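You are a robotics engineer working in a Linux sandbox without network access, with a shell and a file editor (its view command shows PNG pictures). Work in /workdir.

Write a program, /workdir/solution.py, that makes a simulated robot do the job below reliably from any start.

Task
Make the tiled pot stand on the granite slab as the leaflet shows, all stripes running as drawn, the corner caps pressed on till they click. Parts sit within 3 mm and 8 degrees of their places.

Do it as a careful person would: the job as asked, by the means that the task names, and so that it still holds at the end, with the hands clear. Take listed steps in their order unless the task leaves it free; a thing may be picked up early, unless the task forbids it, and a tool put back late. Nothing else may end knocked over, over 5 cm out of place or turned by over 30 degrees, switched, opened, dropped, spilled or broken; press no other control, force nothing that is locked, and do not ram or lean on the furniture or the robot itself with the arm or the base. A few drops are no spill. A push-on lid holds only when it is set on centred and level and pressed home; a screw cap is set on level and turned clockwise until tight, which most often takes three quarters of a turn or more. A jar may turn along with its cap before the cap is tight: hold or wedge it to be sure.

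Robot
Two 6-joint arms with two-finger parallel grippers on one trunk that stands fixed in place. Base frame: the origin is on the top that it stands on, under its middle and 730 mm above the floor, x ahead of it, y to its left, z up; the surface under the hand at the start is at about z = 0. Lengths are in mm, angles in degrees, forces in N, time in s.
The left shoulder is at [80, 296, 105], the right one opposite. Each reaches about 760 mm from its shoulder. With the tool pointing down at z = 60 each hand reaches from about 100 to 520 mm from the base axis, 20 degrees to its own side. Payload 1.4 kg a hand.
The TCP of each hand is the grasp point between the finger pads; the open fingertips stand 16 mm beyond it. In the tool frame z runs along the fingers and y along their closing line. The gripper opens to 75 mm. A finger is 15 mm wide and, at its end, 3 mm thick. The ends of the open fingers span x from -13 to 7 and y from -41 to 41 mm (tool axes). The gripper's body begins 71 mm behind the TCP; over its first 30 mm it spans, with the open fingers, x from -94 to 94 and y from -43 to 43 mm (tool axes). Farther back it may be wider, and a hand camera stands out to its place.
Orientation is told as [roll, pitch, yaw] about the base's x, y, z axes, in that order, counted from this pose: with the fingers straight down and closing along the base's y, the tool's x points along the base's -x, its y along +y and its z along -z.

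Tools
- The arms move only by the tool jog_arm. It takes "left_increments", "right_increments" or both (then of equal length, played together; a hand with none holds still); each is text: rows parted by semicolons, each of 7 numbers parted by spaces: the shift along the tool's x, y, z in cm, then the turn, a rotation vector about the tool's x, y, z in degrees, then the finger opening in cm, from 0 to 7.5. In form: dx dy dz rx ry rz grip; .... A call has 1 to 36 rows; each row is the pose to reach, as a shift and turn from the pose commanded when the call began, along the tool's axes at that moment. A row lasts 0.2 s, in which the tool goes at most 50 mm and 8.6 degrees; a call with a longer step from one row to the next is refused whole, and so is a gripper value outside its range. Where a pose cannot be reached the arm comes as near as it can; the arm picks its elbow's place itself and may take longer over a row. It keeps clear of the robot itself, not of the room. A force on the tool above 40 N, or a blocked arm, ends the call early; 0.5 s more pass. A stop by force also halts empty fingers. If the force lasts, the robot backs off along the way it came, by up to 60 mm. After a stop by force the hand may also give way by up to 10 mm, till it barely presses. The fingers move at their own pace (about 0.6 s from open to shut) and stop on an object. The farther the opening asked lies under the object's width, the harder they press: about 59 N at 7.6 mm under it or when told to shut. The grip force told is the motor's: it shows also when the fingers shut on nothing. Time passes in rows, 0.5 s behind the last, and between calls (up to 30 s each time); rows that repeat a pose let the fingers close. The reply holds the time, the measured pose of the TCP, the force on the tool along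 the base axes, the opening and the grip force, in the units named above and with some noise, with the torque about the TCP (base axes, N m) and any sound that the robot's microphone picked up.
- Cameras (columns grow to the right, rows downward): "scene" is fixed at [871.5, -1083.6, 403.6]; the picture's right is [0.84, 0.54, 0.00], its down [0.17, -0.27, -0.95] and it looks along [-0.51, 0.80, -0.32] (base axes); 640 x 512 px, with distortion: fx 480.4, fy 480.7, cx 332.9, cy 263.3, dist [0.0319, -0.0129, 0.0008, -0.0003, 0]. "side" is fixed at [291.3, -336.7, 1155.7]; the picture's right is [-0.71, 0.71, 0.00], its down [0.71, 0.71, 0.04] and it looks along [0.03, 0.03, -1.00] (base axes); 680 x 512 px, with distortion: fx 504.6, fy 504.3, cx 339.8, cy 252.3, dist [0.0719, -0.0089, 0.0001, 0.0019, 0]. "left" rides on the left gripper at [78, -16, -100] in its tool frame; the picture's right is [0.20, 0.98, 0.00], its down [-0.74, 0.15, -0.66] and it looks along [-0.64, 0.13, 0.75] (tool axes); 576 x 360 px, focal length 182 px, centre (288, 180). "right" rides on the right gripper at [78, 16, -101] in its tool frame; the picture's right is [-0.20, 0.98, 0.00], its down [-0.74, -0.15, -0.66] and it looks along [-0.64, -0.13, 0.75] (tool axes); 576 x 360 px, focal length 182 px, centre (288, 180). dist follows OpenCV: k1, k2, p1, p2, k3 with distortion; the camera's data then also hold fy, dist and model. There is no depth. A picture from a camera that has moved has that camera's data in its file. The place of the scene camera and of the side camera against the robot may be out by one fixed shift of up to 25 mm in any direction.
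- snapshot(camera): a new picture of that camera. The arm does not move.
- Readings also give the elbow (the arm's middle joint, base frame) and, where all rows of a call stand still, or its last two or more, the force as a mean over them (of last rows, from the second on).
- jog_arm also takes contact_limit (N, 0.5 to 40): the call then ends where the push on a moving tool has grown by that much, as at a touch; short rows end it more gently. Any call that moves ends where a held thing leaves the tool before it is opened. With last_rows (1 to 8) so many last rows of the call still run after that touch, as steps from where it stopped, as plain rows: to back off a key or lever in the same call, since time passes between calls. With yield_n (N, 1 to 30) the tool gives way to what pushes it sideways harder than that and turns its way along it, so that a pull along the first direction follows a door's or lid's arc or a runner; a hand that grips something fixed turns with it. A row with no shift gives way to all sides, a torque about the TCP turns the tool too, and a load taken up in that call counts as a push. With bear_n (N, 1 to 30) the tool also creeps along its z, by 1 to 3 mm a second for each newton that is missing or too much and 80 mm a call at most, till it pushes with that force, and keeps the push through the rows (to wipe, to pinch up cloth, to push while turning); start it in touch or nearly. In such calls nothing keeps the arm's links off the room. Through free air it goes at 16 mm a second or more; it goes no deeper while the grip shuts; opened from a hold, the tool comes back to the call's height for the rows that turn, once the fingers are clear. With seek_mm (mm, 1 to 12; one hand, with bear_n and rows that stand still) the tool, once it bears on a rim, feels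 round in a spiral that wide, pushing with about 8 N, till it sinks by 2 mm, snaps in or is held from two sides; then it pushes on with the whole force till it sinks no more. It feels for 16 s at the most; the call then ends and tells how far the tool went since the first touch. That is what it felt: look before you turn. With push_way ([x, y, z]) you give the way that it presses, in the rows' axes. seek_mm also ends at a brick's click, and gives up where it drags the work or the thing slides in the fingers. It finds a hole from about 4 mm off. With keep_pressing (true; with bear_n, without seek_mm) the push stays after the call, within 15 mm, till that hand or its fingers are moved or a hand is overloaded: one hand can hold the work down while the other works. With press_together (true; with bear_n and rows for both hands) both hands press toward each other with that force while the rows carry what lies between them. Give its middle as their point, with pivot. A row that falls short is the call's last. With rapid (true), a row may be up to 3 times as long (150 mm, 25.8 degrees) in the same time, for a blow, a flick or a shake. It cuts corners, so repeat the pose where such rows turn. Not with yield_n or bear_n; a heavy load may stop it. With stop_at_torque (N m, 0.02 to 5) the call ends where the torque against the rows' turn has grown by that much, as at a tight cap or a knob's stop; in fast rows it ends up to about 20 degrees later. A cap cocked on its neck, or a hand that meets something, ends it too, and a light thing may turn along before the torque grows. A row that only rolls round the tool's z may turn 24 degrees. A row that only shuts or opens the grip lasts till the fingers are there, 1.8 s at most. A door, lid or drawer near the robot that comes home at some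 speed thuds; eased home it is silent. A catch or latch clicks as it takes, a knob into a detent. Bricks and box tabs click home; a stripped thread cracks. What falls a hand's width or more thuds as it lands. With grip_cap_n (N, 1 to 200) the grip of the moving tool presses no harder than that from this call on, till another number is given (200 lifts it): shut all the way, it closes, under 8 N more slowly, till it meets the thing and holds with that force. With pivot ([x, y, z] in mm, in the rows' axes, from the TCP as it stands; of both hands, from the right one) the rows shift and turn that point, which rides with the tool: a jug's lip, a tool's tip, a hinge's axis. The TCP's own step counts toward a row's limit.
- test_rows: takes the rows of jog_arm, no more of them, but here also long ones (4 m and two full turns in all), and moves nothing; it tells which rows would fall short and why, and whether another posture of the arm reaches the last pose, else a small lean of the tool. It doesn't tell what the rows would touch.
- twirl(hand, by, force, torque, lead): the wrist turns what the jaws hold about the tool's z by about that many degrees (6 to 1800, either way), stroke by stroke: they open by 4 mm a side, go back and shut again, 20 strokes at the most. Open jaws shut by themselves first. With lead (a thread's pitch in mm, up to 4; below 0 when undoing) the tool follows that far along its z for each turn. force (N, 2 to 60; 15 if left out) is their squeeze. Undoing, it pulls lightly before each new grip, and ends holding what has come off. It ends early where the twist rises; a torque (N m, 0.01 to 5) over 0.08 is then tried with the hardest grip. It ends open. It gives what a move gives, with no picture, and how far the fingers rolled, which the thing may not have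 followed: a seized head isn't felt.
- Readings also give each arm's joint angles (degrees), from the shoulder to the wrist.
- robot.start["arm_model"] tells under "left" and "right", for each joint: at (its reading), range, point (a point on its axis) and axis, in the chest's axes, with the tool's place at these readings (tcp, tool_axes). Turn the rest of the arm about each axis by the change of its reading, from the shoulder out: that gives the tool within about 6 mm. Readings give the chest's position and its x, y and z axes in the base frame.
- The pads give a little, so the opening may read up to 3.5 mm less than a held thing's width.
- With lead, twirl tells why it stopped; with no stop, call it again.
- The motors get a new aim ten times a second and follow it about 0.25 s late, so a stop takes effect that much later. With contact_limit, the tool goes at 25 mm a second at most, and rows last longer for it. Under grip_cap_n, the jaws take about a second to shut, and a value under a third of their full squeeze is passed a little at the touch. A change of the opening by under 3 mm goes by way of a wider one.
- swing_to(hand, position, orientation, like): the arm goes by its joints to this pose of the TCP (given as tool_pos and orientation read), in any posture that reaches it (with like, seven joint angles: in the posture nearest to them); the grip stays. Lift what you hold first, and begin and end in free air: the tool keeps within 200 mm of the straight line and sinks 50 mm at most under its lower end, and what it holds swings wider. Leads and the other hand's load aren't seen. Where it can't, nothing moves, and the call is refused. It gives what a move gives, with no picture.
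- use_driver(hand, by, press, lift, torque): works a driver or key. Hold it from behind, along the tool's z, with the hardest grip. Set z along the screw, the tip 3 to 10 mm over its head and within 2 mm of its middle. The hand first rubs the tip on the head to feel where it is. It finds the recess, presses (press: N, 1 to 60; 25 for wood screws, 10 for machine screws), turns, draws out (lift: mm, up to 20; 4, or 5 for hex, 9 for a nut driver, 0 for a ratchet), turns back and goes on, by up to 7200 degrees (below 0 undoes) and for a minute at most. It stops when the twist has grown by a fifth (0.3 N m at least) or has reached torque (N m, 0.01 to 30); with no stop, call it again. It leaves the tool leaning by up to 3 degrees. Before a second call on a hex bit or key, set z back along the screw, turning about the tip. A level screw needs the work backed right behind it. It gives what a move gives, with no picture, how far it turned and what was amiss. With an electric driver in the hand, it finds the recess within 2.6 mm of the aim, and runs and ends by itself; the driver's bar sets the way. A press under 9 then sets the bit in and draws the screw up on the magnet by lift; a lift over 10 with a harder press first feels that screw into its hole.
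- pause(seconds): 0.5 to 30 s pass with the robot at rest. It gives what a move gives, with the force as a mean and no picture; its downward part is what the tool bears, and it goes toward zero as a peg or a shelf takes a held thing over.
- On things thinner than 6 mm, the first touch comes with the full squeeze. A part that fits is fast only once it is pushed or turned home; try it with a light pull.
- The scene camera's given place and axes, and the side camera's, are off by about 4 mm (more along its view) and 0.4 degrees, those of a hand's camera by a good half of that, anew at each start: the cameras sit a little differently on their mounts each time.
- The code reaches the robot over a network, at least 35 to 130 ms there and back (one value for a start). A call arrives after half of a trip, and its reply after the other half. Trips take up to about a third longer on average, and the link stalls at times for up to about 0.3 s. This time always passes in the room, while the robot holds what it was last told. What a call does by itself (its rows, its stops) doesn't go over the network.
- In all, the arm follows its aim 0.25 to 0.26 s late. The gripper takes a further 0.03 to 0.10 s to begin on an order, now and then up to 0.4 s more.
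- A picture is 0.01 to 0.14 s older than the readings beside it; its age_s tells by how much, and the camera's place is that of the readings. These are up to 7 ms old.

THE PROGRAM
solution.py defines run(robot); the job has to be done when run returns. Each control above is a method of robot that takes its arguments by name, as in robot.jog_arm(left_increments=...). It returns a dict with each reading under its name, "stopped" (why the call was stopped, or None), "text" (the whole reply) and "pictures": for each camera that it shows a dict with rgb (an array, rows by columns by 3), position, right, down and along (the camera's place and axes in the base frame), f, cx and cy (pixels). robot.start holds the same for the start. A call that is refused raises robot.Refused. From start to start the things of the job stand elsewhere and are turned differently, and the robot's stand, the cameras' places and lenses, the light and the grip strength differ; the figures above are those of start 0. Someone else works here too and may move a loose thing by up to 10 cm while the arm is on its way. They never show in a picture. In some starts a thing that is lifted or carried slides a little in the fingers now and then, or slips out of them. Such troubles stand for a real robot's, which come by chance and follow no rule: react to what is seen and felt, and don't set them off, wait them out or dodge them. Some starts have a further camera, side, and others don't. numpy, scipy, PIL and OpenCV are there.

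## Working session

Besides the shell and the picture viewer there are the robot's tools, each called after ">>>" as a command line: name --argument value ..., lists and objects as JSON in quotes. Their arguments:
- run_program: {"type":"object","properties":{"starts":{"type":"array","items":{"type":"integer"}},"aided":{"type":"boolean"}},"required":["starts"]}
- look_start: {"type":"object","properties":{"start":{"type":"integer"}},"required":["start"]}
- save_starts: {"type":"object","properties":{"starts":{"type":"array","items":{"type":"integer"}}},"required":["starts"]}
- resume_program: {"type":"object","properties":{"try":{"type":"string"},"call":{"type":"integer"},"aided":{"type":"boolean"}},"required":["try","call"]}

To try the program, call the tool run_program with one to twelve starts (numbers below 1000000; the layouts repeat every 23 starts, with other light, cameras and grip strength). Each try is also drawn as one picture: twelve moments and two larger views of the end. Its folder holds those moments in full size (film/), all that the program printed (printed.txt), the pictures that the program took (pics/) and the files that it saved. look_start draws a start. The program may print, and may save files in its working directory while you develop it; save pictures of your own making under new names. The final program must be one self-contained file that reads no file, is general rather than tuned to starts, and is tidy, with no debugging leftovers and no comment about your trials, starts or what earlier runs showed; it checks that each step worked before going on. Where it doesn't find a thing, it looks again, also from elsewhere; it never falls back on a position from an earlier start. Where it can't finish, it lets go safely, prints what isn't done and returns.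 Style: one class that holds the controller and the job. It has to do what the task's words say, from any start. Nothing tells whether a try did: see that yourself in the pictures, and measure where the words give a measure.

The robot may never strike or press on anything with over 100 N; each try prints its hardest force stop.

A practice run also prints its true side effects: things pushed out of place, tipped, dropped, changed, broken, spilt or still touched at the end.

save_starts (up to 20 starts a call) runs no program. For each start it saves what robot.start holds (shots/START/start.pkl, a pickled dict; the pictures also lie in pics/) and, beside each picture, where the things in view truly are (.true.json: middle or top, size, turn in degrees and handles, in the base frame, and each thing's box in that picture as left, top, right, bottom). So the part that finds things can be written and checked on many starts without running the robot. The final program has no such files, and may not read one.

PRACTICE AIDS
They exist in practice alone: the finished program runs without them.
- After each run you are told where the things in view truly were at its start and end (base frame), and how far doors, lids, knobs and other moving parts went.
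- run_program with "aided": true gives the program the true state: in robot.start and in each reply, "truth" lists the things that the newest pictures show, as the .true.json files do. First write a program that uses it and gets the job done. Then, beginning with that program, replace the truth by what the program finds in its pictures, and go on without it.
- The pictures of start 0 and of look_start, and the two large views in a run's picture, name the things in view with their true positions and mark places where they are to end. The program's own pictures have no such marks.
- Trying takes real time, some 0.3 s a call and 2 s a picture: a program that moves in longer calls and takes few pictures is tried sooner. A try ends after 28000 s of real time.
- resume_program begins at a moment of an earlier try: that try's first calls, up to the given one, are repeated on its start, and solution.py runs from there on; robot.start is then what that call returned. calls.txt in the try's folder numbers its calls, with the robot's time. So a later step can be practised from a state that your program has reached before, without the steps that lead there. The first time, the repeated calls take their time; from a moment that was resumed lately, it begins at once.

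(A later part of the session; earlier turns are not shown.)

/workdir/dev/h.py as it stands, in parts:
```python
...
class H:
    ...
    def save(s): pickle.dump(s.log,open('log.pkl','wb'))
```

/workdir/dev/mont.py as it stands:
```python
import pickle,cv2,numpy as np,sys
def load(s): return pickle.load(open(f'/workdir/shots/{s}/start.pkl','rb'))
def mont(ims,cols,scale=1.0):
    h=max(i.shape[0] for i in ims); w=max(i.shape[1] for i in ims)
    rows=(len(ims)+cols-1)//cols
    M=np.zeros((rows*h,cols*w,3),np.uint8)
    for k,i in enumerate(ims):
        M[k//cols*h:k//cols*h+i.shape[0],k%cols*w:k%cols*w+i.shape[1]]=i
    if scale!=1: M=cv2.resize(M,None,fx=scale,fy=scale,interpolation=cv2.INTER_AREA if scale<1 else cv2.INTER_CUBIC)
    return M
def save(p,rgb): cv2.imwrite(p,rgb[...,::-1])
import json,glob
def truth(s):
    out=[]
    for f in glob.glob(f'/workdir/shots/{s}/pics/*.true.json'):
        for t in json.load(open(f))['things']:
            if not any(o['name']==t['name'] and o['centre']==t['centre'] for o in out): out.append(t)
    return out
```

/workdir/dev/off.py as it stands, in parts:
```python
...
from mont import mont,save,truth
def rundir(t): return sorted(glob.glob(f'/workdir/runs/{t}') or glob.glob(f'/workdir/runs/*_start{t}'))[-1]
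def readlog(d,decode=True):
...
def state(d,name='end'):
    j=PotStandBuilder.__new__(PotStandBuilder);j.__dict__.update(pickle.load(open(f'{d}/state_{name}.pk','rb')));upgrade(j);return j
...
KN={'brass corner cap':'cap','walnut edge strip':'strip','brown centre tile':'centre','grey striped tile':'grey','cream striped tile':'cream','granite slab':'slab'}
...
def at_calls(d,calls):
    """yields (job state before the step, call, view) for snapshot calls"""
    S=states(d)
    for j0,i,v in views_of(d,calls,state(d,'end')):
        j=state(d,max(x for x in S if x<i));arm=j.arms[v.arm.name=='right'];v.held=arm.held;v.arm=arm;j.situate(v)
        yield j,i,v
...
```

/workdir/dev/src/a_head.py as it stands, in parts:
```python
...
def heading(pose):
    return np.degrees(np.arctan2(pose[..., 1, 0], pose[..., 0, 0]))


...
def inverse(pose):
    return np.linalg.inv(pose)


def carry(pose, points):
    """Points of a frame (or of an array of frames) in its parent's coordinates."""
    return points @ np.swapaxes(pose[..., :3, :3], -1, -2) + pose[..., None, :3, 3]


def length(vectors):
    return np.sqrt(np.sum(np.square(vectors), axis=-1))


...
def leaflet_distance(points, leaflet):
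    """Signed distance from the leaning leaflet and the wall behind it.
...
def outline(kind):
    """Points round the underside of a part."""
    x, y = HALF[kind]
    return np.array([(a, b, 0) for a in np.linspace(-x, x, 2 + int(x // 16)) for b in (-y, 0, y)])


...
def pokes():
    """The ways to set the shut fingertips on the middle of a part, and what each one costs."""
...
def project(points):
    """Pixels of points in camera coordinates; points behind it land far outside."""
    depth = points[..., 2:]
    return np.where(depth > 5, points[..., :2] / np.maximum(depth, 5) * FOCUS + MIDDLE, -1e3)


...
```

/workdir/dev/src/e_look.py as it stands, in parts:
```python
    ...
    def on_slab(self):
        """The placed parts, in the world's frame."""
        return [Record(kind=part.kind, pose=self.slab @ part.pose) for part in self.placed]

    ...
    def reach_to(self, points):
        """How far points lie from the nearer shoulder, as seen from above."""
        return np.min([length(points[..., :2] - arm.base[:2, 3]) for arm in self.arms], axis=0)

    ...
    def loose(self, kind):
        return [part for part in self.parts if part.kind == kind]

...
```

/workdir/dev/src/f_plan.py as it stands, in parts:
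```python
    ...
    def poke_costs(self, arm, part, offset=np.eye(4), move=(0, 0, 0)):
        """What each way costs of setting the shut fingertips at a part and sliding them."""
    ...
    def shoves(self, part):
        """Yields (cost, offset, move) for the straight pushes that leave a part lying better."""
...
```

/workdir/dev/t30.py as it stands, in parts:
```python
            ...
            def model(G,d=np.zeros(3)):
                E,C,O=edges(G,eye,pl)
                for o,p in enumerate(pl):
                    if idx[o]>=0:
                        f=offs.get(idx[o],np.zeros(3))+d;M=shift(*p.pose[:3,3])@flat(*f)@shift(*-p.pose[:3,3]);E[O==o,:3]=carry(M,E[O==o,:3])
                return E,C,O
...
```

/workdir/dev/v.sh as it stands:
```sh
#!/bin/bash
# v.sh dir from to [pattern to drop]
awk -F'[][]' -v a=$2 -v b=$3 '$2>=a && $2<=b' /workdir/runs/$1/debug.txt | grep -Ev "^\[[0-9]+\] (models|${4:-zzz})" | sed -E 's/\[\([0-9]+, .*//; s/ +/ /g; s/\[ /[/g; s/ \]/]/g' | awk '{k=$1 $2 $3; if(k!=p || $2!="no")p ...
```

```bash
cd /workdir/dev; sed -n 3,14p /workdir/runs/014_start46/calls.txt; ./v.sh 012_start47 300 540 'descend|slab \[|held|opened|closed|JUDGE|MISS' | cut -c1-130 | head -120
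```

```text
3 4.9 s jog_arm
4 5.0 s snapshot
5 5.1 s snapshot
6 5.2 s snapshot
7 6.3 s pause
8 6.4 s snapshot
9 8.0 s pause
10 8.1 s snapshot
11 9.7 s pause
12 9.8 s snapshot
13 11.1 s jog_arm
14 11.2 s snapshot
[301] part grey [-0.06 0.48 -1. 0. 0.15 -0.34] z -1.20 0.80 0.96
[301] pick miss [0.92 0.25 -2.57] [0.3 -0.3 -0.2]
[303] part grey [0.13 -0.19 0.27 -0. 0. 0.17] z -0.93 0.83 0.96
[303] pick miss [-1.66 0.81 -1.89] [0.3 0.2 0.8]
[305] part grey [-0.05 0.45 -0.03 0.02 -0.05 0.08] z -0.96 0.83 0.97
[305] pick miss [-0.27 -0.91 -0.36] [1. 0.2 0.8]
[316] choose grey left [625.01 161.47] tilt 31.00 6.60
[318] part grey [-0.92 1.35 -0.64 0.33 -0.12 0.44] z -1.31 0.89 0.99
[320] part grey [-2.48 -0.13 0.26 0.08 0.09 -0.39] z -1.06 0.94 0.95
[320] pick miss [3.41 -1.99 -1.51] [1.1 0.1 1.1]
[322] part grey [-0.45 -0.06 -0.03 -0. -0.06 0.1] z -1.09 0.96 0.95
[322] pick miss [0.08 1.18 -3.2] [1.8 0.5 4.2]
[324] part grey [-0.01 0.22 -0.01 0.04 -0.01 -0.1] z -1.10 0.97 0.95
[324] pick miss [0.41 -1.04 -3.11] [-0.9 0.3 2.6]
[324] choose grey left [622.58 158.17] tilt 31.00 31.60
[327] part grey [0.42 -0.32 -0.03 -0.11 0.03 0.18] z -1.13 0.90 0.98
[329] part grey [-0.33 -0.11 0.32 0.01 0.02 -0.21] z -0.81 0.96 0.95
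[329] pick miss [0. 0.18 -3.07] [2. 0.7 3.6]
[331] part grey [0.09 0.28 -0. 0.01 -0.11 0.28] z -0.81 0.95 0.95
[331] pick miss [-0.88 -0.91 -3.12] [-0.2 -0.1 1.8]
[333] part grey [-0.28 -0.29 0.19 -0.01 0.12 -0.38] z -0.62 0.97 0.95
[333] pick miss [-0.04 0.83 -3.16] [2.6 -0.1 1.9]
[333] choose grey left [622.98 157.96] tilt 31.00 56.60
[336] part grey [1.12 -0.08 -0.36 -0.03 -0.08 0.38] z -0.98 0.90 0.99
[338] part grey [-0.99 0.27 0.44 0.09 0. -0.04] z -0.54 0.97 0.95
[338] pick miss [0.58 0.16 -3.06] [3.8 -0.1 3.1]
[340] part grey [-0.04 -0.01 -0.2 -0.02 -0.08 -0.03] z -0.74 0.95 0.95
[340] pick miss [-0.65 -1.87 -0.45] [1.3 -0.1 0.2]
[351] choose cream left [510.93 302.91] tilt 12.00 3.63
[353] part cream [-0.04 1.03 1.18 0.02 -0.09 0.35] z -0.68 1.00 0.77
[355] part cream [-1.91 -1.54 -0.59 0.03 0.06 -0.33] z -1.28 1.00 0.72
[355] pick miss [3.56 -1.87 6.42] [0.5 -0.7 -0.2]
[357] part cream [0.09 -0.01 -0.23 0.03 -0.05 0.02] z -1.51 1.00 0.78
[357] pick miss [0.95 -1.76 3.86] [-0.1 0.3 0.8]
[359] part cream [-0.43 -0.21 -0.16 -0.04 0.01 -0.06] z -1.67 1.00 0.85
[359] pick miss [1.13 -1.32 1.09] [0.1 -0.5 0.5]
[362] LOST cream 40.00 [386.9 186.6 71.8]
[362] stopped left stopped in row 13 (left hand): the held thing left the tool; the commanded pose is now the measured one []
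[362] follow short [-7.47 8.82 -9.98 3.24 4.16 20.31]
[368] search slab cream 4
[368] choose cream left [422.62 224.79] tilt 0.00 -96.17
[370] part cream [-0.88 1.67 -0.02 0.27 -0.03 0.36] z 26.85 1.00 0.98
[372] part cream [-0.02 -1.92 -0.21 -0.08 -0.25 -0.08] z 26.63 0.99 0.97
[372] pick miss [0.48 0.91 -0.9] [-0.1 0.4 1.5]
[383] choose cream left [608.7 404.77] tilt 31.00 6.18
[385] part cream [0.2 1.37 -0.04 0.09 -0.11 0.16] z -1.58 1.00 0.97
[387] part cream [-1.43 1.77 0.14 -0.15 0.29 -2.13] z -1.45 0.28 -0.29
[387] choose cream left [609.26 403.17] tilt 31.00 6.20
[390] part cream [-0.48 -0.03 1.01 -0.06 -0.05 0.04] z -1.15 0.99 0.96
[392] part cream [0.49 -0.18 -0.45 0.13 0.02 -0.07] z -1.60 0.95 0.94
[392] pick miss [0.23 0.63 -1.55] [0. 0. 0.3]
[394] part cream [-0.12 0.11 -0.28 0.03 0.01 0.02] z -1.88 0.96 0.93
[394] pick miss [-0.11 -1.15 0.83] [-0.1 -1.2 1.]
[407] shove cream left [673.33 467.34] [-138.26 -52.8 0.] 35.00 [35.45 -6.25 4.11]
[409] part cream [-1.53 1.25 2.38 0.05 0.17 0.61] z 0.65 0.10 0.10
[409] shove cream left [708.43 196.99] [-113.93 94.47 0.] 46.00 [6.25 -35.45 4.51]
[412] part cream [-3.03 -2.8 -0.06 0.1 0.08 -0.1] z -1.42 1.00 0.97
[414] pressed [2.6 -0.9 -0.7] [50.39 -91.1 -100.16] [-110.32 93.19 4.05] [-113.93 94.47 0.]
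[417] part cream [-0.73 -4.13 -9.98 0.16 -0.12 0.38] z -11.41 0.46 0.48
[417] choose cream left [598.1 284.11] tilt 22.00 5.54
[419] part cream [-5.01 0.72 -2.4 0.11 0.05 4.52] z -1.60 0.20 0.05
[421] search cream left 31.42 5
[421] choose cream left [559.08 274.79] tilt 12.00 4.57
[423] part cream [-4.85 -2.81 5.46 -0.03 -0.05 0.62] z 0.14 0.05 -0.08
[423] choose cream left [623.47 438.03] tilt 31.00 6.44
[425] part cream [-0.01 -0.01 1.96 0.17 -0.17 -0.] z 0.00 0.00 -0.00
[427] search cream left 35.75 4
[427] choose cream left [597.1 281.92] tilt 22.00 5.44
[429] part cream [4.37 1.36 0.37 0.04 0.14 5.21] z -0.00 0.15 0.03
[431] search cream left 27.00 3
[433] search cream left 7.94 3
[435] search cream left 3.25 3
[437] search cream left 2.52 3
[440] search cream left 1.80 3
[442] search cream left 1.17 3
[445] search cream left 0.87 3
[446] no route right [12. -16. 62. 80. 90. 0.] [-100.19 -5.8 98.34 82.36 74.72 46.37]
[448] search cream right 0.36 3
[451] search cream left 0.35 3
[453] search cream left 0.38 3
[455] search cream left 0.29 4
[455] shove cream left [678.31 469.13] [-127.33 -75.44 0.] 35.00 [35. -0. 4.11]
[456] follow short [0.01 -4.24 5.18 -3.69 -0.61 -0.67]
[456] shove cream left [678.31 469.13] [-145.45 -27.35 0.] 46.00 [35.71 -13. 4.51]
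[458] follow short [0.22 2.53 -1.8 1.79 0.56 0.28]
[458] shove cream left [678.31 469.13] [-145.45 -27.35 0.] 46.00 [35.71 -13. 4.51]
[462] part cream [-1.08 3.66 -2.52 -0.14 0.09 0.25] z -1.73 0.91 0.86
[464] pressed [3.6 1.5 -1.] [23.9 96.13 -105.96] [-142.61 -26.15 4.45] [-145.45 -27.35 0.]
[467] part cream [-6.27 -1.4 1.62 0.28 -0.17 -2.14] z -0.11 0.96 0.93
[467] choose cream left [536.22 442.] tilt 12.00 4.43
[469] part cream [2.14 -2.46 7.5 -0.08 0.09 -0.02] z 7.38 0.76 0.83
[471] part cream [-1.2 0.44 -7.19 -0.08 -0.18 -0.21] z 0.19 0.99 0.86
[471] pick miss [1.68 -1.34 7.67] [2.7 0.8 0.1]
[473] part cream [-0.22 -0.1 -0.08 -0.07 -0.05 0.01] z 0.11 0.98 0.81
[473] pick miss [1.48 -1.4 -0.13] [3. 2.8 0.6]
[486] search cream left 1.05 3
[486] no route left [90.73 1.75 93.04 84.47 109.25 -84.23] [79.87 19.78 82.79 53.38 66. 97.11]
[488] search cream left 0.79 3
[488] no route left [90.73 1.75 93.04 84.47 109.25 -84.23] [79.87 19.78 82.79 53.38 66. 97.11]
[490] search cream left 0.74 3
[491] no route right [12. -16. 62. 80. 90. 0.] [-100.19 -5.8 98.34 82.36 74.72 46.37]
[493] search cream right 0.18 3
[496] search cream left 0.16 3
[499] search cream left 0.19 3
[501] search cream left 0.08 3
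[503] search cream left 0.06 3
[505] search cream left 0.06 4
[505] choose cream left [599.37 282.11] tilt 22.00 6.71
[507] part cream [-5.2 0.64 -2.22 -0.08 0.02 3.7] z -2.54 0.17 0.03
[509] search cream left 25.55 4
[509] choose cream left [599.72 284.9] tilt 22.00 6.60
[511] part cream [-0.21 1.23 1.76 0.09 -0.07 5.3] z -0.52 0.18 0.05
[513] search cream left 26.56 4
[513] choose cream left [599.89 284.71] tilt 22.00 6.62
[515] part cream [-9.16 2.36 1.95 0.12 -0.06 2.46] z -0.35 0.14 0.04
[517] search cream left 27.22 4
[517] choose cream left [599.73 285.65] tilt 22.00 6.60
[519] part cream [-4.64 2.53 4.11 0.02 -0.16 2.09] z 1.82 0.11 0.01
[521] search cream left 26.56 4
[521] choose cream left [599.64 285.7] tilt 22.00 6.58
```

```bash
cd /workdir/dev; cat > shw.py <<'E'
from off import *
import off; off.debug=lambda *a:0
# shw.py run:call,call ... -> pictures with the known parts drawn in
ims=[]
for a in sys.argv[1:]:
    t,c=a.split(':');d=rundir(t if '_' in t else f'*_start{t}')
    for j,i,v in at_calls(d,[int(x) for x in c.split(',')]):
        im=np.clip(v.image*1.2,0,255).astype(np.uint8).copy()
        for p in j.parts+j.on_slab():
            px=project(carry(inverse(v.camera)@p.pose,outline(p.kind)+(0,0,11)))
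            for u in px: cv2.circle(im,tuple(np.round(u).astype(int)),1,(255,0,0),-1)
        cv2.putText(im,f'{t}:{i} {v.q.round(0)}',(2,14),0,.5,(0,255,0));ims.append(im)
save('a.png',mont(ims,min(3,len(ims))))
E
python3 shw.py 012_start47:387,419,423,507,511,515
```

```text
(no output)
```

View /workdir/dev/a.png

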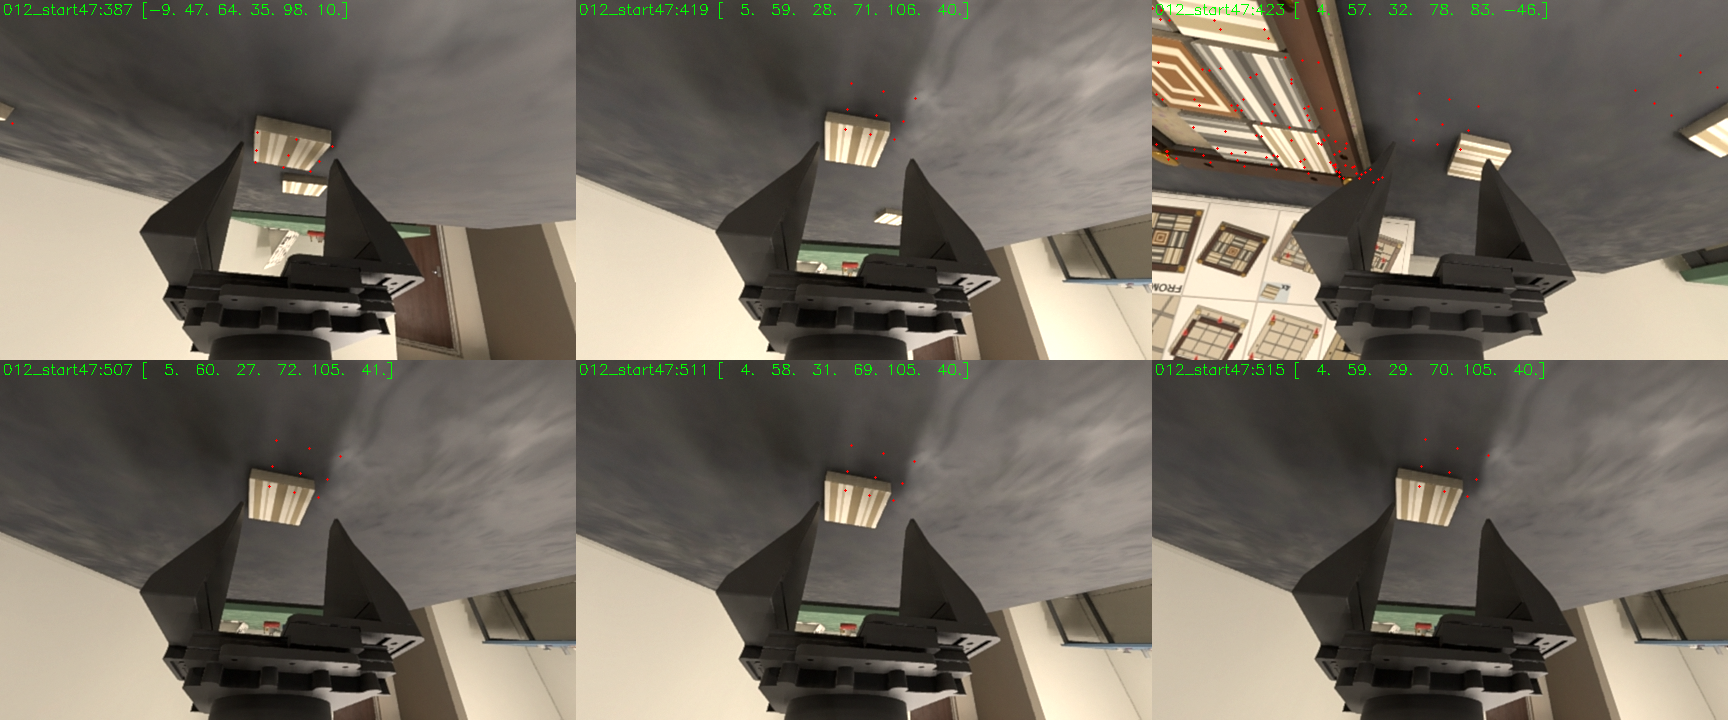

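```bash
cd /workdir/dev; ./v.sh 012_start55 395 445 'descend|opened|closed' | cut -c1-150 | head -70; echo; ./v.sh 012_start57 360 420 'descend|slab \[|opened|closed' | cut -c1-150 | head -60
```

```text
[395] part cream [-0.13 0.21 -0.17 0. -0.05 -0.09] z -0.21 1.00 0.88
[395] pick miss [0.24 0.07 1.22] [0.2 0.2 0.9]
[398] LOST cream 39.90 [414.5 -83.2 67.]
[398] stopped right stopped in row 10 (right hand): the held thing left the tool; the commanded pose is now the measured one []
[398] follow short [1.31 9.67 -13.23 1.35 10.61 27.62]
[404] slab [0.53 1.24 -0.41 0.19 -0.09 0.28] 1393 0.91 
[404] search slab cream 2
[406] slab [0.55 -0.63 0.24 0.09 0.07 -0.18] 1223 0.93 
[406] search slab cream 2
[408] slab [-0.07 0.13 -0.39 -0.3 -0.42 -0.13] 1233 0.92 
[408] search slab cream 3
[410] slab [-0.57 -0.06 -0.27 0.09 0.06 0.28] 1332 0.90 
[410] search slab cream 3
[412] search cream right 9.68 3
[414] search cream right 5.10 3
[417] search cream left 3.73 3
[419] search cream left 2.70 3
[421] search cream left 2.20 3
[423] search cream left 1.78 3
[426] search cream right 1.69 3
[428] search cream right 0.79 3
[430] search cream right 0.68 3
[433] search cream left 0.56 3
[435] search cream left 0.59 3
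[438] search cream right 0.34 3
[440] search cream right 0.26 3
[443] Traceback (most recent call last):
[444] cpu 151.26 rss 482

[360] held [-0.08 1.18 -0.34 0.07 0.19 -0.2] 0.81 [0.81 0.76 -1.62 0.1 0.48 -0.1] 0.82 0.95
[360] MISS grey 0 [2.09 2.65 29.28 1.18 -0.51 -0.41] [0.6 -0.2 -0.8]
[362] held [-0.47 -0.62 0.23 0.06 -0.15 -0.34] 0.92 [-1.95 0.05 -1.09 0.19 9.01 -0.31] 0.48 0.95
[362] MISS grey 1 [-1.24 0.62 8.75 -0.08 0.14 -0.02] [-0.1 0.6 1.]
[364] held [-0.36 -0.65 0.15 0.06 -0.2 -0.43] 0.91 [-2.08 0.04 -0.96 0.16 9.2 -0.25] 0.49 0.96
[364] MISS grey 2 [1.08 0.95 4.73 -0.56 -0.29 -0.02] [0.4 -1.4 6.8]
[366] held [-0.41 -0.68 0.19 0.08 -0.16 -0.35] 0.92 [-1.09 0.49 -2.2 0.08 9.08 -0.3] 0.46 0.96
[366] MISS grey 3 [-0.03 -0.31 5.01 -0.14 -0.05 0.08] [-1.8 -0.3 8.]
[369] JUDGE grey [0.44 0.72 0.13 0.19 0.04 0.27] 0.85 0.98 True
[369] shove grey left [786.03 218.06] [19.03 32.89 0.] 53.00 [-34.47 28.93 4.74]
[371] part grey [2.64 -1.11 -0.14 -0.25 -0.06 0.34] z -0.89 0.93 0.99
[373] pressed [-4.9 0.6 -0.1] [35.97 8.9 3.72] [19.97 31.05 4.86] [19.03 32.89 0.]
[376] part grey [-0.42 -2.54 0.42 0.08 0.15 -4.61] z -0.46 0.92 0.99
[376] shove grey left [802.76 244.27] [-2.86 -37.89 0.] 58.00 [35.45 -6.25 4.87]
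[379] part grey [3.99 -1.04 -0.81 -0.3 0.2 -0.18] z -1.28 0.79 0.96
[381] pressed [-0.5 -0.7 -1.4] [34.86 3.72 -3.65] [-1.7 -35.19 -1.22] [-2.86 -37.89 0.]
[384] part grey [0.5 -1.45 0.22 0.11 -0.16 0.48] z -1.05 0.82 0.97
[384] shove grey left [802.77 222.06] [15.47 34.71 0.] 58.00 [-35.51 20.5 4.87]
[387] part grey [1.53 2.09 0.97 0.14 0.13 -0.55] z -0.10 0.70 0.91
[389] pressed [0.2 0.1 1.6] [37.44 7.85 -2.63] [17.32 33.25 8.05] [15.47 34.71 0.]
[392] part grey [-1.29 -2.85 -0.89 0.22 -0.24 -4.18] z -0.97 0.11 -0.31
[392] shove grey left [805.72 222.28] [-2.78 -37.9 0.] 62.00 [35.45 -6.25 4.97]
[394] part grey [0.56 -0.41 1.3 -0.15 -0.09 0.21] z 0.54 0.90 0.95
[396] pressed [-2.8 0.7 1.1] [-32.99 10.08 10.68] [-0.46 -35.9 3.89] [-2.78 -37.9 0.]
[399] part grey [-4.88 -1.07 -0.97 0.21 0.06 -2.02] z -0.43 0.90 0.98
[399] shove grey left [805.68 191.21] [27.34 26.4 0.] 62.00 [-28.93 34.47 4.97]
[401] part grey [-0.7 -0.44 1.12 -0.29 -0.01 0.16] z 0.70 0.89 0.98
[403] pressed [-5.9 0.3 0.4] [35.29 12.57 10.18] [28.78 25.27 6.32] [27.34 26.4 0.]
[406] part grey [-0.95 0.47 0.62 0.3 0.01 10.56] z 1.32 0.11 -0.05
[406] shove grey left [808.28 194.3] [22.27 30.79 0.] 62.00 [-34.47 28.93 4.97]
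[408] part grey [-2.23 -0.15 1.54 -0.17 0.15 0.09] z 0.96 0.90 0.99
[410] pressed [-5.2 -0.2 0.4] [36.13 9.57 5.46] [24.1 28.48 5.89] [22.27 30.79 0.]
[413] part grey [-16.02 -4.39 -11.54 0.51 -0.22 0.46] z -10.51 0.20 -0.45
[416] search grey left 9.67 8
[418] search grey left 1.67 8
[420] search grey left 1.41 8
```

```bash
cd /workdir/dev; cat > t59.py <<'E'
from off import *
import off; off.debug=lambda *a:0
d=rundir('012_start57');j=state(d,369)
print('slab',j.slab[:2,3],heading(j.slab),'leaflet',j.leaflet[:2,3],heading(j.leaflet))
for a in j.arms: print(a.name,a.base[:3,3],a.model.round(1))
for p in j.parts: print(p.kind,p.pose[:3,3],heading(p.pose).round(),j.reach_to(p.pose[:3,3]),leaflet_distance(p.pose[None,:3,3],j.leaflet))
p=j.loose('grey')[0];arm=j.arms[0]
for cost,offset,move in j.shoves(p):
    poses,c=pokes();start=p.pose@offset@poses
    q,strain=j.strain(arm,start)
    print(round(cost,1),move.round(0),'start r',length((p.pose@offset-arm.base)[:2,3]).round(0),'reach',np.isfinite(strain).sum(),'ok',np.isfinite(j.poke_costs(arm,p,offset,move)).sum())
for L in range(23):
    T=truth(L);out=[]
    for t in T:
        if t['name'] in KN and 'slab' not in t['name']:
            c=np.array(t['centre'][:2]);r=min(length(c-(60,300)),length(c-(60,-300)))
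            if r>620: out.append((KN[t['name']],int(r),c.round().astype(int).tolist(),int(t['yaw'])))
    print(L,out)
E
python3 t59.py
```

```text
slab [402.08 147.58] 44.283794300029626 leaflet [555.  10.] -46.0
left [ 54.43 298.9  103.78] [ 0.4  0.2 -0.4  0.5 -0.6  1.5  0.   0.2  0.3  0.2 -0.4  0.  -5.6 -1.1 -1.2  0.1 -0.7 -0.  -0.1 -0.2  0.4 -0.1 -0.1 -0. ]
right [  65.57 -298.9    99.59] [-0.4 -0.5  1.2  3.9  0.9 -3.5  0.   0.3 -0.2  0.6 -0.2  0.   5.6  1.1 -5.4 -0.5 -1.  -0.  -0.1  0.3  0.8 -0.1 -0.1 -0.1]
cap [ 317.28 -189.15   -0.23] 7.0 274.59717090651964 [99.34]
cap [267.63 153.46  -0.13] -0.0 258.0868044304645 [262.18]
cap [532.67 149.24  -0.14] -1.0 501.1114618244022 [100.1]
grey [786.03 218.06  -0.74] 100.0 736.0511943828932 [100.72]
cream [752.85 406.32  -0.66] 47.0 706.6352071707255 [207.63]
cream [617.95 301.53   0.82] 36.0 563.5227599575176 [144.16]
cream [544.97 266.29   0.55] 134.0 491.6186258850535 [165.97]
cream [591.8  380.08   0.23] 33.0 543.4656475337177 [208.53]
-1.6 [-17.  97.   0.] start r 747.0 reach 10 ok 4
-4.7 [-33.  92.   0.] start r 753.0 reach 7 ok 2
-8.2 [-54.  94.   0.] start r 759.0 reach 3 ok 0
-12.0 [-76.  90.   0.] start r 766.0 reach 0 ok 0
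-11.1 [-83.  69.   0.] start r 774.0 reach 0 ok 0
-11.9 [-85.  49.   0.] start r 777.0 reach 0 ok 0
-13.0 [-111.   40.    0.] start r 776.0 reach 0 ok 0
-16.4 [-136.   24.    0.] start r 774.0 reach 0 ok 0
0.4 [-38.   0.   0.] start r 772.0 reach 0 ok 0
1.5 [-37.  -7.   0.] start r 770.0 reach 0 ok 0
2.5 [-36. -13.   0.] start r 768.0 reach 0 ok 0
3.5 [-33. -19.   0.] start r 767.0 reach 0 ok 0
3.8 [24. 29.  0.] start r 712.0 reach 25 ok 11
2.9 [19. 33.  0.] start r 719.0 reach 21 ok 8
1.9 [13. 36.  0.] start r 727.0 reach 18 ok 8
0.9 [ 7. 37.  0.] start r 735.0 reach 16 ok 8
-0.2 [ 0. 38.  0.] start r 741.0 reach 12 ok 7
0 [('strip', 723, [781, -356], -84)]
1 [('cream', 663, [714, 190], -140), ('cream', 643, [682, 465], -150)]
2 []
3 [('strip', 642, [700, -357], -153), ('cap', 690, [741, -416], -165)]
4 []
5 [('strip', 738, [798, -321], 178)]
6 []
7 []
8 []
9 []
10 []
11 [('grey', 737, [794, 231], 101), ('cream', 706, [757, 418], 47)]
12 []
13 []
14 []
15 []
16 [('strip', 691, [746, -386], -144)]
17 []
18 []
19 []
20 []
21 []
22 []
```

```bash
cd /workdir/runs; for f in 0*_start*/debug.txt; do grep -n "LOST" $f | while read l; do n=${l%%:*}; echo "$f ${l#*:} | $(head -$n $f | grep 'pick miss' | tail -1 | cut -c1-50) | $(head -$n $f | grep -c closed) | $(head -$n $f | grep closed | tail -1)"; done; done; cd /workdir/dev;  python3 shw.py 012_start55:401,404,406,408,410,412
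```

```text
011_start13/debug.txt [369] LOST cream 40.20 [405.4   6.3  69.9] | [367] pick miss [ 0.37 -1.35  0.84] [ 0.6 -0.2  0. | 15 | [368] closed 46.70
011_start6/debug.txt [367] LOST grey 39.90 [308.1  29.3  73.7] | [365] pick miss [-0.64 -0.39  0.6 ] [0.1 0.1 0.7] | 12 | [366] closed 47.10
012_start47/debug.txt [362] LOST cream 40.00 [386.9 186.6  71.8] | [359] pick miss [ 1.13 -1.32  1.09] [ 0.1 -0.5  0. | 15 | [360] closed 46.80
012_start55/debug.txt [221] LOST strip 9.90 [ 473.7 -253.5   65.3] | [219] pick miss [ 0.82  0.4  -2.07] [-0.7 -0.9  1. | 8 | [220] closed 17.30
012_start55/debug.txt [295] LOST grey 39.80 [273.7 -40.9  78.6] | [292] pick miss [ 2.81 -0.32  0.82] [0.4 0.8 0.2] | 13 | [293] closed 46.80
012_start55/debug.txt [398] LOST cream 39.90 [414.5 -83.2  67. ] | [395] pick miss [0.24 0.07 1.22] [0.2 0.2 0.9] | 19 | [396] closed 46.90
```

View /workdir/dev/a.png

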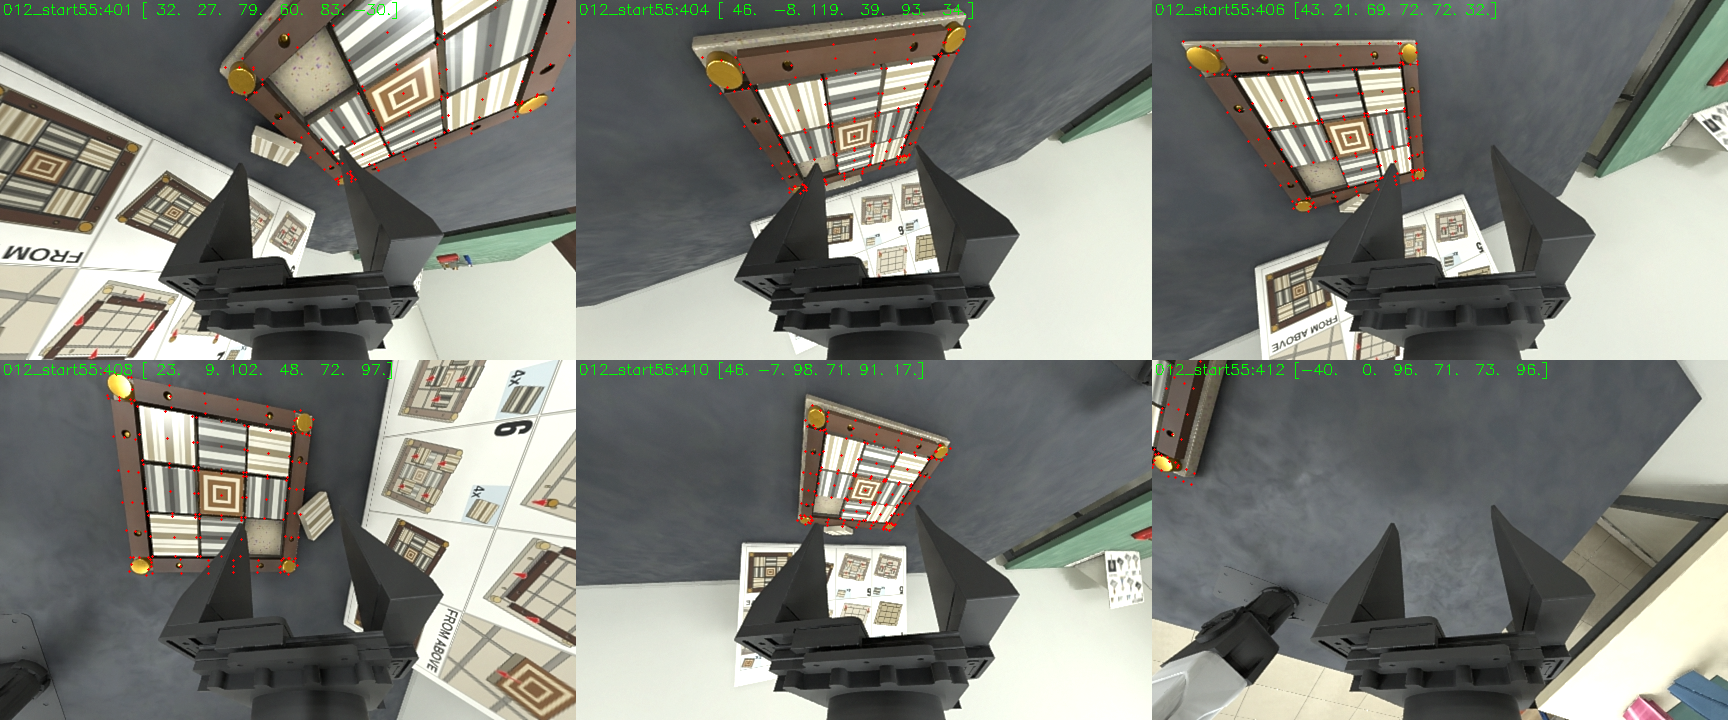

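```bash
cd /workdir/dev; ./v.sh 012_start65 215 330 'descend|opened|closed' | cut -c1-175 | head -90
```

```text
[217] held [0.11 -0.34 -0.04 0.01 -0.05 0.03] 0.95 [1.03 2.11 -1.81 -0.34 0.61 -3.24] 0.51 0.88
[217] slab [0.61 -0.79 0.59 -0.3 0.12 0.27] 362 0.99 
[217] MISS strip 0 [-0.09 -2.27 34.63 -0.25 -0.61 -0.29] [0.9 -1.4 0.4]
[219] held [0.15 -0.34 -0.17 -0.01 -0.01 0.02] 0.96 [0.53 1.37 -0.83 -0.17 0.36 -2.19] 0.60 0.89
[219] slab [-0.38 0.47 -0.13 -0.06 -0.15 -0.24] 345 0.97 
[219] MISS strip 1 [0.16 -0.88 11.95 0.19 0.12 0.13] [0.3 -0.6 0.3]
[221] held [0.15 -0.25 -0.02 -0.01 0. -0.14] 0.97 [0.27 -0.3 -0.27 0.02 0.06 -0.16] 0.97 0.86
[221] slab [0.2 0.93 -0.04 -0.01 -0.01 -0.02] 332 0.96 
[221] MISS strip 2 [-0.44 -0.68 3.22 -0.11 0.12 0.07] [-1.2 1. 11.5]
[224] slab [0.29 -1.57 0.93 -0.31 0.02 0.21] 384 0.95 
[224] JUDGE strip [-0.04 -0.71 0.47 0. 0.33 0.32] 0.67 0.72 True
[224] choose strip left [391.92 62.24] tilt 0.00 3.25
[226] part strip [0.33 -2.32 -1.36 -0.07 -0.04 -0.28] z -2.41 1.00 1.00
[228] part strip [0.41 0.15 -0.16 0.3 -0.37 -0.1] z -2.57 0.97 0.99
[228] pick miss [1.09 -0.37 2.73] [0.7 0.4 0.5]
[230] part strip [0.09 0.08 0.11 0.06 -0.12 -0.14] z -2.46 0.98 0.98
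[230] pick miss [-0.03 -0.72 -0.22] [-0.2 -0.8 -0.1]
[234] held [0.39 -0.21 -0.27 -0.02 0.13 -0.04] 0.95 [1. -0.57 -1.97 -0.04 1.08 -0.23] 0.95 0.67
[234] slab [0.52 0.39 0.38 -0.22 -0.07 -0.09] 343 0.99 
[234] MISS strip 0 [-0.7 -2.44 30.36 0.08 1.28 0.34] [2.4 0.2 0.4]
[236] held [0.47 -0.2 -0.21 -0.01 0.11 0.04] 0.93 [1.41 -0.7 -2.58 -0.05 1.46 -0.24] 1.00 0.77
[236] slab [-0.93 0.97 -0.96 0.1 -0.19 -0.16] 316 0.96 
[236] MISS strip 1 [0.91 0.7 12.39 -0.14 -0.09 -0.13] [-1.6 0.8 1.]
[238] held [0.38 -0.35 -0.38 -0.04 0.1 0.57] 0.83 [1.61 -1.04 -3.66 -0.11 2.3 0.11] 0.89 0.73
[238] slab [-0.21 0.21 -0.3 -0.05 0.06 -0.03] 296 0.98 
[238] MISS strip 2 [0.66 -0.47 2.94 0.47 -0.06 -0.66] [0.8 -0.4 7.1]
[241] slab [0.28 0.22 1.21 0.05 -0.23 0.08] 345 0.94 
[241] JUDGE strip [0.51 0.95 0.67 0.01 -0.35 0.14] 0.67 0.68 True
[241] choose strip left [310.96 -143.89] tilt 12.00 3.93
[242] follow short [-0.31 -1.41 0.15 -3.15 0.51 0.25]
[242] choose strip left [310.96 -143.89] tilt 22.00 4.29
[245] part strip [5.26 4.01 -0.82 0.08 -0.16 -8.] z -2.94 0.17 0.54
[245] choose strip left [302.84 -127.74] tilt 22.00 4.53
[248] part strip [-4.64 5.09 11.74 -0.19 1.47 -3.49] z -3.00 0.11 0.18
[248] choose strip left [313.14 -144.77] tilt 22.00 4.28
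[251] part strip [0.19 -0.1 -1.19 -0.28 -0.29 -0.04] z -1.62 0.97 1.00
[253] part strip [-0.34 3.4 -0.08 0.24 -0.03 -0.3] z -1.73 0.99 1.00
[253] pick miss [0.72 -3.5 1.56] [-0.3 0.7 0.7]
[255] part strip [-0.18 -0.31 -0.06 -0.04 0.03 -0.] z -1.79 0.94 0.99
[255] pick miss [-0.09 -0.21 -0.2] [0. -0.1 0.3]
[259] held [0.27 -0.25 -0.52 0.06 -0.12 -0.06] 0.98 [0.32 -0.26 -0.68 0.24 -0.08 -0.13] 0.98 0.88
[259] slab [2.14 -2.31 0.29 -0.16 -0. 0.46] 421 0.89 
[259] MISS strip 0 [5.98 4.13 32.01 -0.36 -1.25 -1.44] [1.1 -1.9 0.7]
[261] held [0.37 -0.17 -0.52 0.05 0.1 -0.19] 0.97 [0.48 -0.2 -0.78 0.22 0.22 -0.29] 0.97 0.92
[261] slab [-2.04 1.01 -0.56 0.05 0.01 -0.48] 395 0.88 
[261] MISS strip 1 [-2.08 -1.71 11.23 -0.41 -0.46 0.43] [-0.2 -0.7 2.1]
[263] held [0.48 0.09 -0.88 -0.03 0.25 -0.11] 0.95 [0.77 -0.07 -1.55 -0.15 0.58 -0.18] 0.95 0.70
[263] slab [0.3 0.67 -0.28 -0.05 0.08 0.01] 385 0.88 
[263] MISS strip 2 [0.15 0.22 3.01 -0.24 -0.03 -0.05] [0.2 0. 6.4]
[266] slab [1.14 -2. 0.25 -0.11 0.02 0.27] 435 0.87 
[266] JUDGE strip [0.8 -0.91 0.32 0.01 0.11 -0.24] 0.82 0.67 True
[266] choose strip left [513.23 -75.52] tilt 31.00 7.52
[268] part strip [0.01 -0.78 -0.17 0.15 0.5 0.88] z -0.00 0.17 0.00
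[270] search strip left 22.60 9
[272] search strip left 11.84 11
[274] search strip left 6.19 12
[274] choose strip right [520.67 -83.73] tilt 31.00 8.72
[277] part strip [-20.69 -3.37 -11.61 0.32 0.23 -2.89] z -1.93 0.10 0.11
[277] choose strip right [513.77 -72.13] tilt 31.00 7.84
[279] part strip [-0.18 0.11 -0.67 0.09 -0.03 0.13] z -0.33 1.00 1.00
[281] part strip [0.83 -0.37 0.56 -0.05 -0. -0.06] z 0.24 0.99 1.00
[281] pick miss [-0.48 0.44 -0.12] [0.1 1.2 0.8]
[285] held [0.56 -0.52 -0.58 -0.11 -0.13 -0.29] 0.98 [1.11 -0.35 -1.56 -0.26 -0.01 -0.14] 0.98 0.00
[285] slab [-1.19 1.69 -0.01 -0.07 0.02 -0.1] 505 0.90 
[285] MISS strip 0 [0.56 -5.53 42.76 -0.9 -1.08 -0.55] [-0.6 -1.9 -0.1]
[287] held [0.64 -0.5 -0.65 -0.07 0. -0.19] 0.98 [1.76 -0.54 -2.53 0.51 0.4 1.01] 0.77 0.00
[287] slab [0.81 -0.2 0.69 -0.01 -0.18 -0.07] 467 0.88 
[287] MISS strip 1 [-1.14 -0.96 8.44 0.13 0.7 -0.25] [1.9 1.5 0.8]
[289] held [0.51 -0.7 -0.52 0.03 -0. 0.07] 0.81 [1.38 -1.14 -2.2 1.07 0.04 1.93] 0.79 0.00
[289] slab [0.06 -0.14 -0.29 0.03 0.02 -0.02] 438 0.85 
[289] MISS strip 2 [0.89 -1.04 3.33 -0.28 -0.19 -0.29] [2.8 0.9 2.5]
[292] slab [-0.52 -0.55 0.34 -0.09 0.02 -0.03] 490 0.86 
[292] JUDGE strip [-0.06 -0.03 0.02 -0. 0.17 0.34] 1.00 0.83 True
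[292] choose centre left [407.4 398.4] tilt 0.00 3.68
[295] part centre [0. 3.78 -2.95 -0.2 0.03 0.45] z 0.00 1.00 0.98
[297] part centre [-0.23 -1.58 0.21 0.12 -0.13 -0.24] z 0.21 1.00 0.97
[297] pick miss [1.28 1.45 0.13] [0.4 0.4 0.6]
[301] held [0.54 -0.22 -0.18 -0.04 0.45 0.06] 0.98 [0.61 -0.23 -0.33 -0.03 0.66 0.09] 0.98 0.94
[301] slab [-1.54 1.28 0.58 -0.11 0.18 -0.11] 486 0.85 
[301] slab sought (array([-1.54, 1.28, 0.58, -0.12, 0.18, -0.12]), np.int64(485), np.float64(0.8508771929824561), 
[301] MISS centre 0 [1.31 -1.05 30.14 1.26 -0.19 -0.14] [2.5 -0.5 -0.5]
[303] held [0.58 -0.23 -0.23 -0.05 0.39 0.09] 0.97 [0.62 -0.24 -0.32 -0.04 0.52 0.09] 0.97 0.94
[303] slab [0.07 -0.01 -0.86 0.02 -0.04 -0.12] 462 0.84 
[303] slab sought (array([0.06, 0.03, -0.84, 0.03, -0.05, -0.12]), np.int64(450), np.float64(0.8256880733944955), 
[303] MISS centre 1 [0.01 0.58 9.58 -0.03 0.22 -0.01] [0.3 0. 0.9]
[305] held [0.73 -0.23 -0.45 -0.04 0.52 0.16] 0.95 [0.8 -0.25 -0.63 -0.05 0.73 0.18] 0.95 0.94
[305] slab [0.15 0.02 -0.49 0.01 0.03 0.02] 451 0.84 
[305] slab sought None
[305] MISS centre 2 [-0.33 -0.06 2.22 -0.07 -0.22 -0.1] [1.2 0.2 7.6]
[308] slab [0.8 0.04 0.65 0.05 0.29 0.2] 516 0.83 
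```

```bash
cd /workdir/dev; ./v.sh 012_start67 195 420 'descend|opened|closed|slab \[' | cut -c1-150 | head -70; echo; ./v.sh 012_start62 255 300 'descend|opened|closed|slab \[' | cut -c1-150 | head -50
```

```text
[197] part strip [-2.97 0.04 -0.14 0.14 0.49 0.07] z -0.47 1.00 1.00
[199] part strip [0.35 -1.68 0.49 0.01 0.08 0.49] z 0.01 0.86 0.99
[199] pick miss [-0.86 1.35 -2.4] [1.8 -1. 0.2]
[201] part strip [0.31 -0.25 -0.17 0.05 -0.01 -0.01] z -0.16 0.87 0.98
[201] pick miss [-0.45 -0.74 1.81] [0.9 0.5 0.4]
[203] part strip [-0. 0.15 0.18 0.05 0. -0.09] z 0.02 0.88 0.99
[203] pick miss [0.98 -1.21 0.7] [-0.7 -0.2 0.3]
[207] held [-0.16 -0.24 -0.22 -0.02 0.4 -0.06] 1.00 [-0.06 -0.2 -0.44 -0.04 0.56 0.] 1.00 0.90
[207] slab sought None
[207] MISS strip 0 [2.97 3.7 33.72 0.76 -0.49 -0.91] [-4.3 -2.4 -1.8]
[209] held [-0.17 -0.33 -0.2 0.02 0.37 0.02] 1.00 [-0.07 -0.27 -0.44 0.09 0.51 0.06] 1.00 0.93
[209] slab sought None
[209] MISS strip 1 [-1.02 0.17 13.16 -0.14 0.17 -0.] [1.5 0.4 0.]
[211] held [-0.09 -0.24 -0.3 -0.04 0.41 -0.12] 1.00 [0.03 -0.19 -0.58 -0.08 0.59 -0.04] 1.00 0.81
[211] slab sought None
[211] MISS strip 2 [0.06 -0.15 3.32 0.26 0.05 -0.11] [1.5 -0.9 8.8]
[214] JUDGE strip [-0.18 0.06 0.06 0.06 -0.02 -0.15] 0.81 0.78 True
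[216] search strip right 10.34 11
[219] search strip left 6.06 12
[221] search strip left 4.70 12
[223] search strip left 3.66 12
[226] search strip right 3.32 12
[228] search strip right 2.20 12
[231] search strip left 1.54 12
[233] search strip left 1.58 12
[235] search strip left 0.89 12
[238] search strip left 0.84 12
[241] search strip right 0.76 12
[243] search strip right 0.52 12
[246] search strip left 0.29 12
[248] search strip left 0.36 12
[250] slab sought None
[250] search slab strip 12
[252] search slab strip 13
[252] shove strip left [340.73 147.11] [14.55 -17.81 0.] 20.00 [-72.36 20.68 3.46]
[254] part strip [0. 0. 0.2 -0.1 0.11 -0.] z 0.00 0.00 0.33
[256] search strip left 46.82 13
[258] search strip left 13.71 13
[260] search strip left 6.53 13
[262] search strip left 3.74 13
[264] search strip left 2.71 13
[266] search strip left 2.32 13
[269] search strip right 2.20 13
[271] search strip right 1.14 13
[273] search strip right 0.92 13
[275] search strip right 0.86 13
[278] search strip left 0.77 13
[280] search strip left 0.85 13
[282] search strip left 0.55 13
[284] search strip left 0.33 13
[286] slab sought (array([-0.22, -1.44, -0.31, 0.05, -0.13, 0.05]), np.int64(535), np.float64(0.8492063492063492), 
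[286] search slab strip 14
[288] search slab strip 15
[290] slab sought (array([1.84, -1.64, 0.06, 0.26, -0.38, -0.15]), np.int64(575), np.float64(0.7931034482758621), 
[290] search slab strip 14
[292] search slab strip 14
[294] search strip left 19.65 14
[296] search strip left 9.07 14
[298] search strip left 7.20 14
[301] search strip right 3.84 14
[304] search strip left 2.36 14
[307] search strip right 1.51 14
[309] search strip right 1.45 14
[311] search strip right 1.29 14
[313] search strip right 1.14 14
[316] search strip left 0.77 14
[318] search strip left 0.58 14
[320] search strip left 0.44 14
[323] search strip left 0.44 14
[326] search strip right 0.31 14

[256] held [-0.48 -0.06 -0.42 -0.06 0.17 -0.1] 0.98 [-0.4 -0.04 -0.57 -0.13 0.27 -0.14] 0.98 0.92
[256] MISS grey 2 [0.3 0.45 -0.17 -0.02 -0.06 -0.21] [0.1 0.2 3.8]
[259] JUDGE grey [0.02 0.91 -1.74 0.62 0.01 -0.26] 1.00 0.93 True
[259] choose grey right [169.68 41.42] tilt 0.00 3.92
[261] part grey [0.04 -1.14 1.82 -0.32 -0.08 0.04] z 0.62 0.99 0.96
[263] part grey [0.15 -0.88 -0.22 -0.1 -0.04 -0.03] z 0.40 0.96 0.95
[263] pick miss [-0.22 -0.07 1.08] [1.1 0.2 0.3]
[267] held [-0.13 -0.11 0.25 -0.03 0.03 0.03] 0.98 [-0.17 -0.12 0.32 -0.05 -0.03 0.03] 0.98 0.92
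[267] MISS grey 0 [-0.65 0.31 32.28 -0.78 -0.07 0.59] [-0.9 0.1 -0.7]
[269] held [-0.06 -0.03 0.12 -0.06 0. 0.05] 0.97 [-0.08 -0.04 0.15 -0.1 -0.02 0.03] 0.97 0.92
[269] MISS grey 1 [-1.89 -1.31 8.48 -0.07 -0.23 -0.65] [1.9 0.5 0.2]
[271] held [0.31 0.13 -0.46 -0.04 0.29 -0.05] 0.99 [0.44 0.17 -0.69 -0.1 0.46 -0.09] 0.99 0.92
[271] MISS grey 2 [-0.26 -0.3 -0.1 0.35 0.16 0.05] [1.1 -1.3 3.]
[274] JUDGE grey [-0.06 -0.94 -1.58 -0.6 0.12 0.11] 0.99 0.93 True
[274] shove grey right [33.11 -168.99] [-137.99 1.43 0.] 20.00 [-20.5 -35.51 3.46]
[276] part grey [0.16 -0.83 1.84 0.38 -0.01 0.17] z 0.74 0.94 0.94
[278] stopped right None ["right hand out of reach, approached as far as the arm can:row 2 (row 2: the arm would meet the robot's body; short by 5.0 m
[279] pressed [-0.9 -0.2 0.] [-0.55 2.1 1.42] [-2.52 -0.08 -0.61] [-137.99 1.43 0.]
[282] part grey [-0. -0. -0.74 -0.25 0.01 -0.] z 0.00 0.00 0.07
[282] shove grey right [34.33 -168.71] [-146.07 -23.81 0.] 20.00 [-13. -35.71 3.46]
[285] part grey [0.26 0.86 0.4 -0.06 0.19 0.28] z 0.80 0.99 0.93
[287] stopped right None ["right hand out of reach, approached as far as the arm can:row 9 (row 9: the arm would meet the robot's body; short by 4.0 m
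[288] stopped right None ["right hand out of reach, approached as far as the arm can:row 1 (row 1: the arm would meet the robot's body; short by 4.0 m
[288] pressed [1.8 0. 0.6] [-34.39 49.57 16.14] [-61.26 -12.02 1.79] [-146.07 -23.81 0.]
[291] part grey [0. -0. -0.8 -0.07 -0.13 0.] z 0.00 0.00 -0.06
[292] no route right [99.28 -13.22 124.64 78.9 71.56 -36.75] [82.92 26.62 62.38 79.78 78.69 96.06]
[294] search grey right 4.61 5
[296] search grey right 2.59 5
[298] search grey right 2.41 5
[300] Traceback (most recent call last):
```

```bash
cd /workdir/dev; python3 shw.py 012_start65:224,241,259,266,292 012_start67:207,214,250,252
```

```text
(no output)
```

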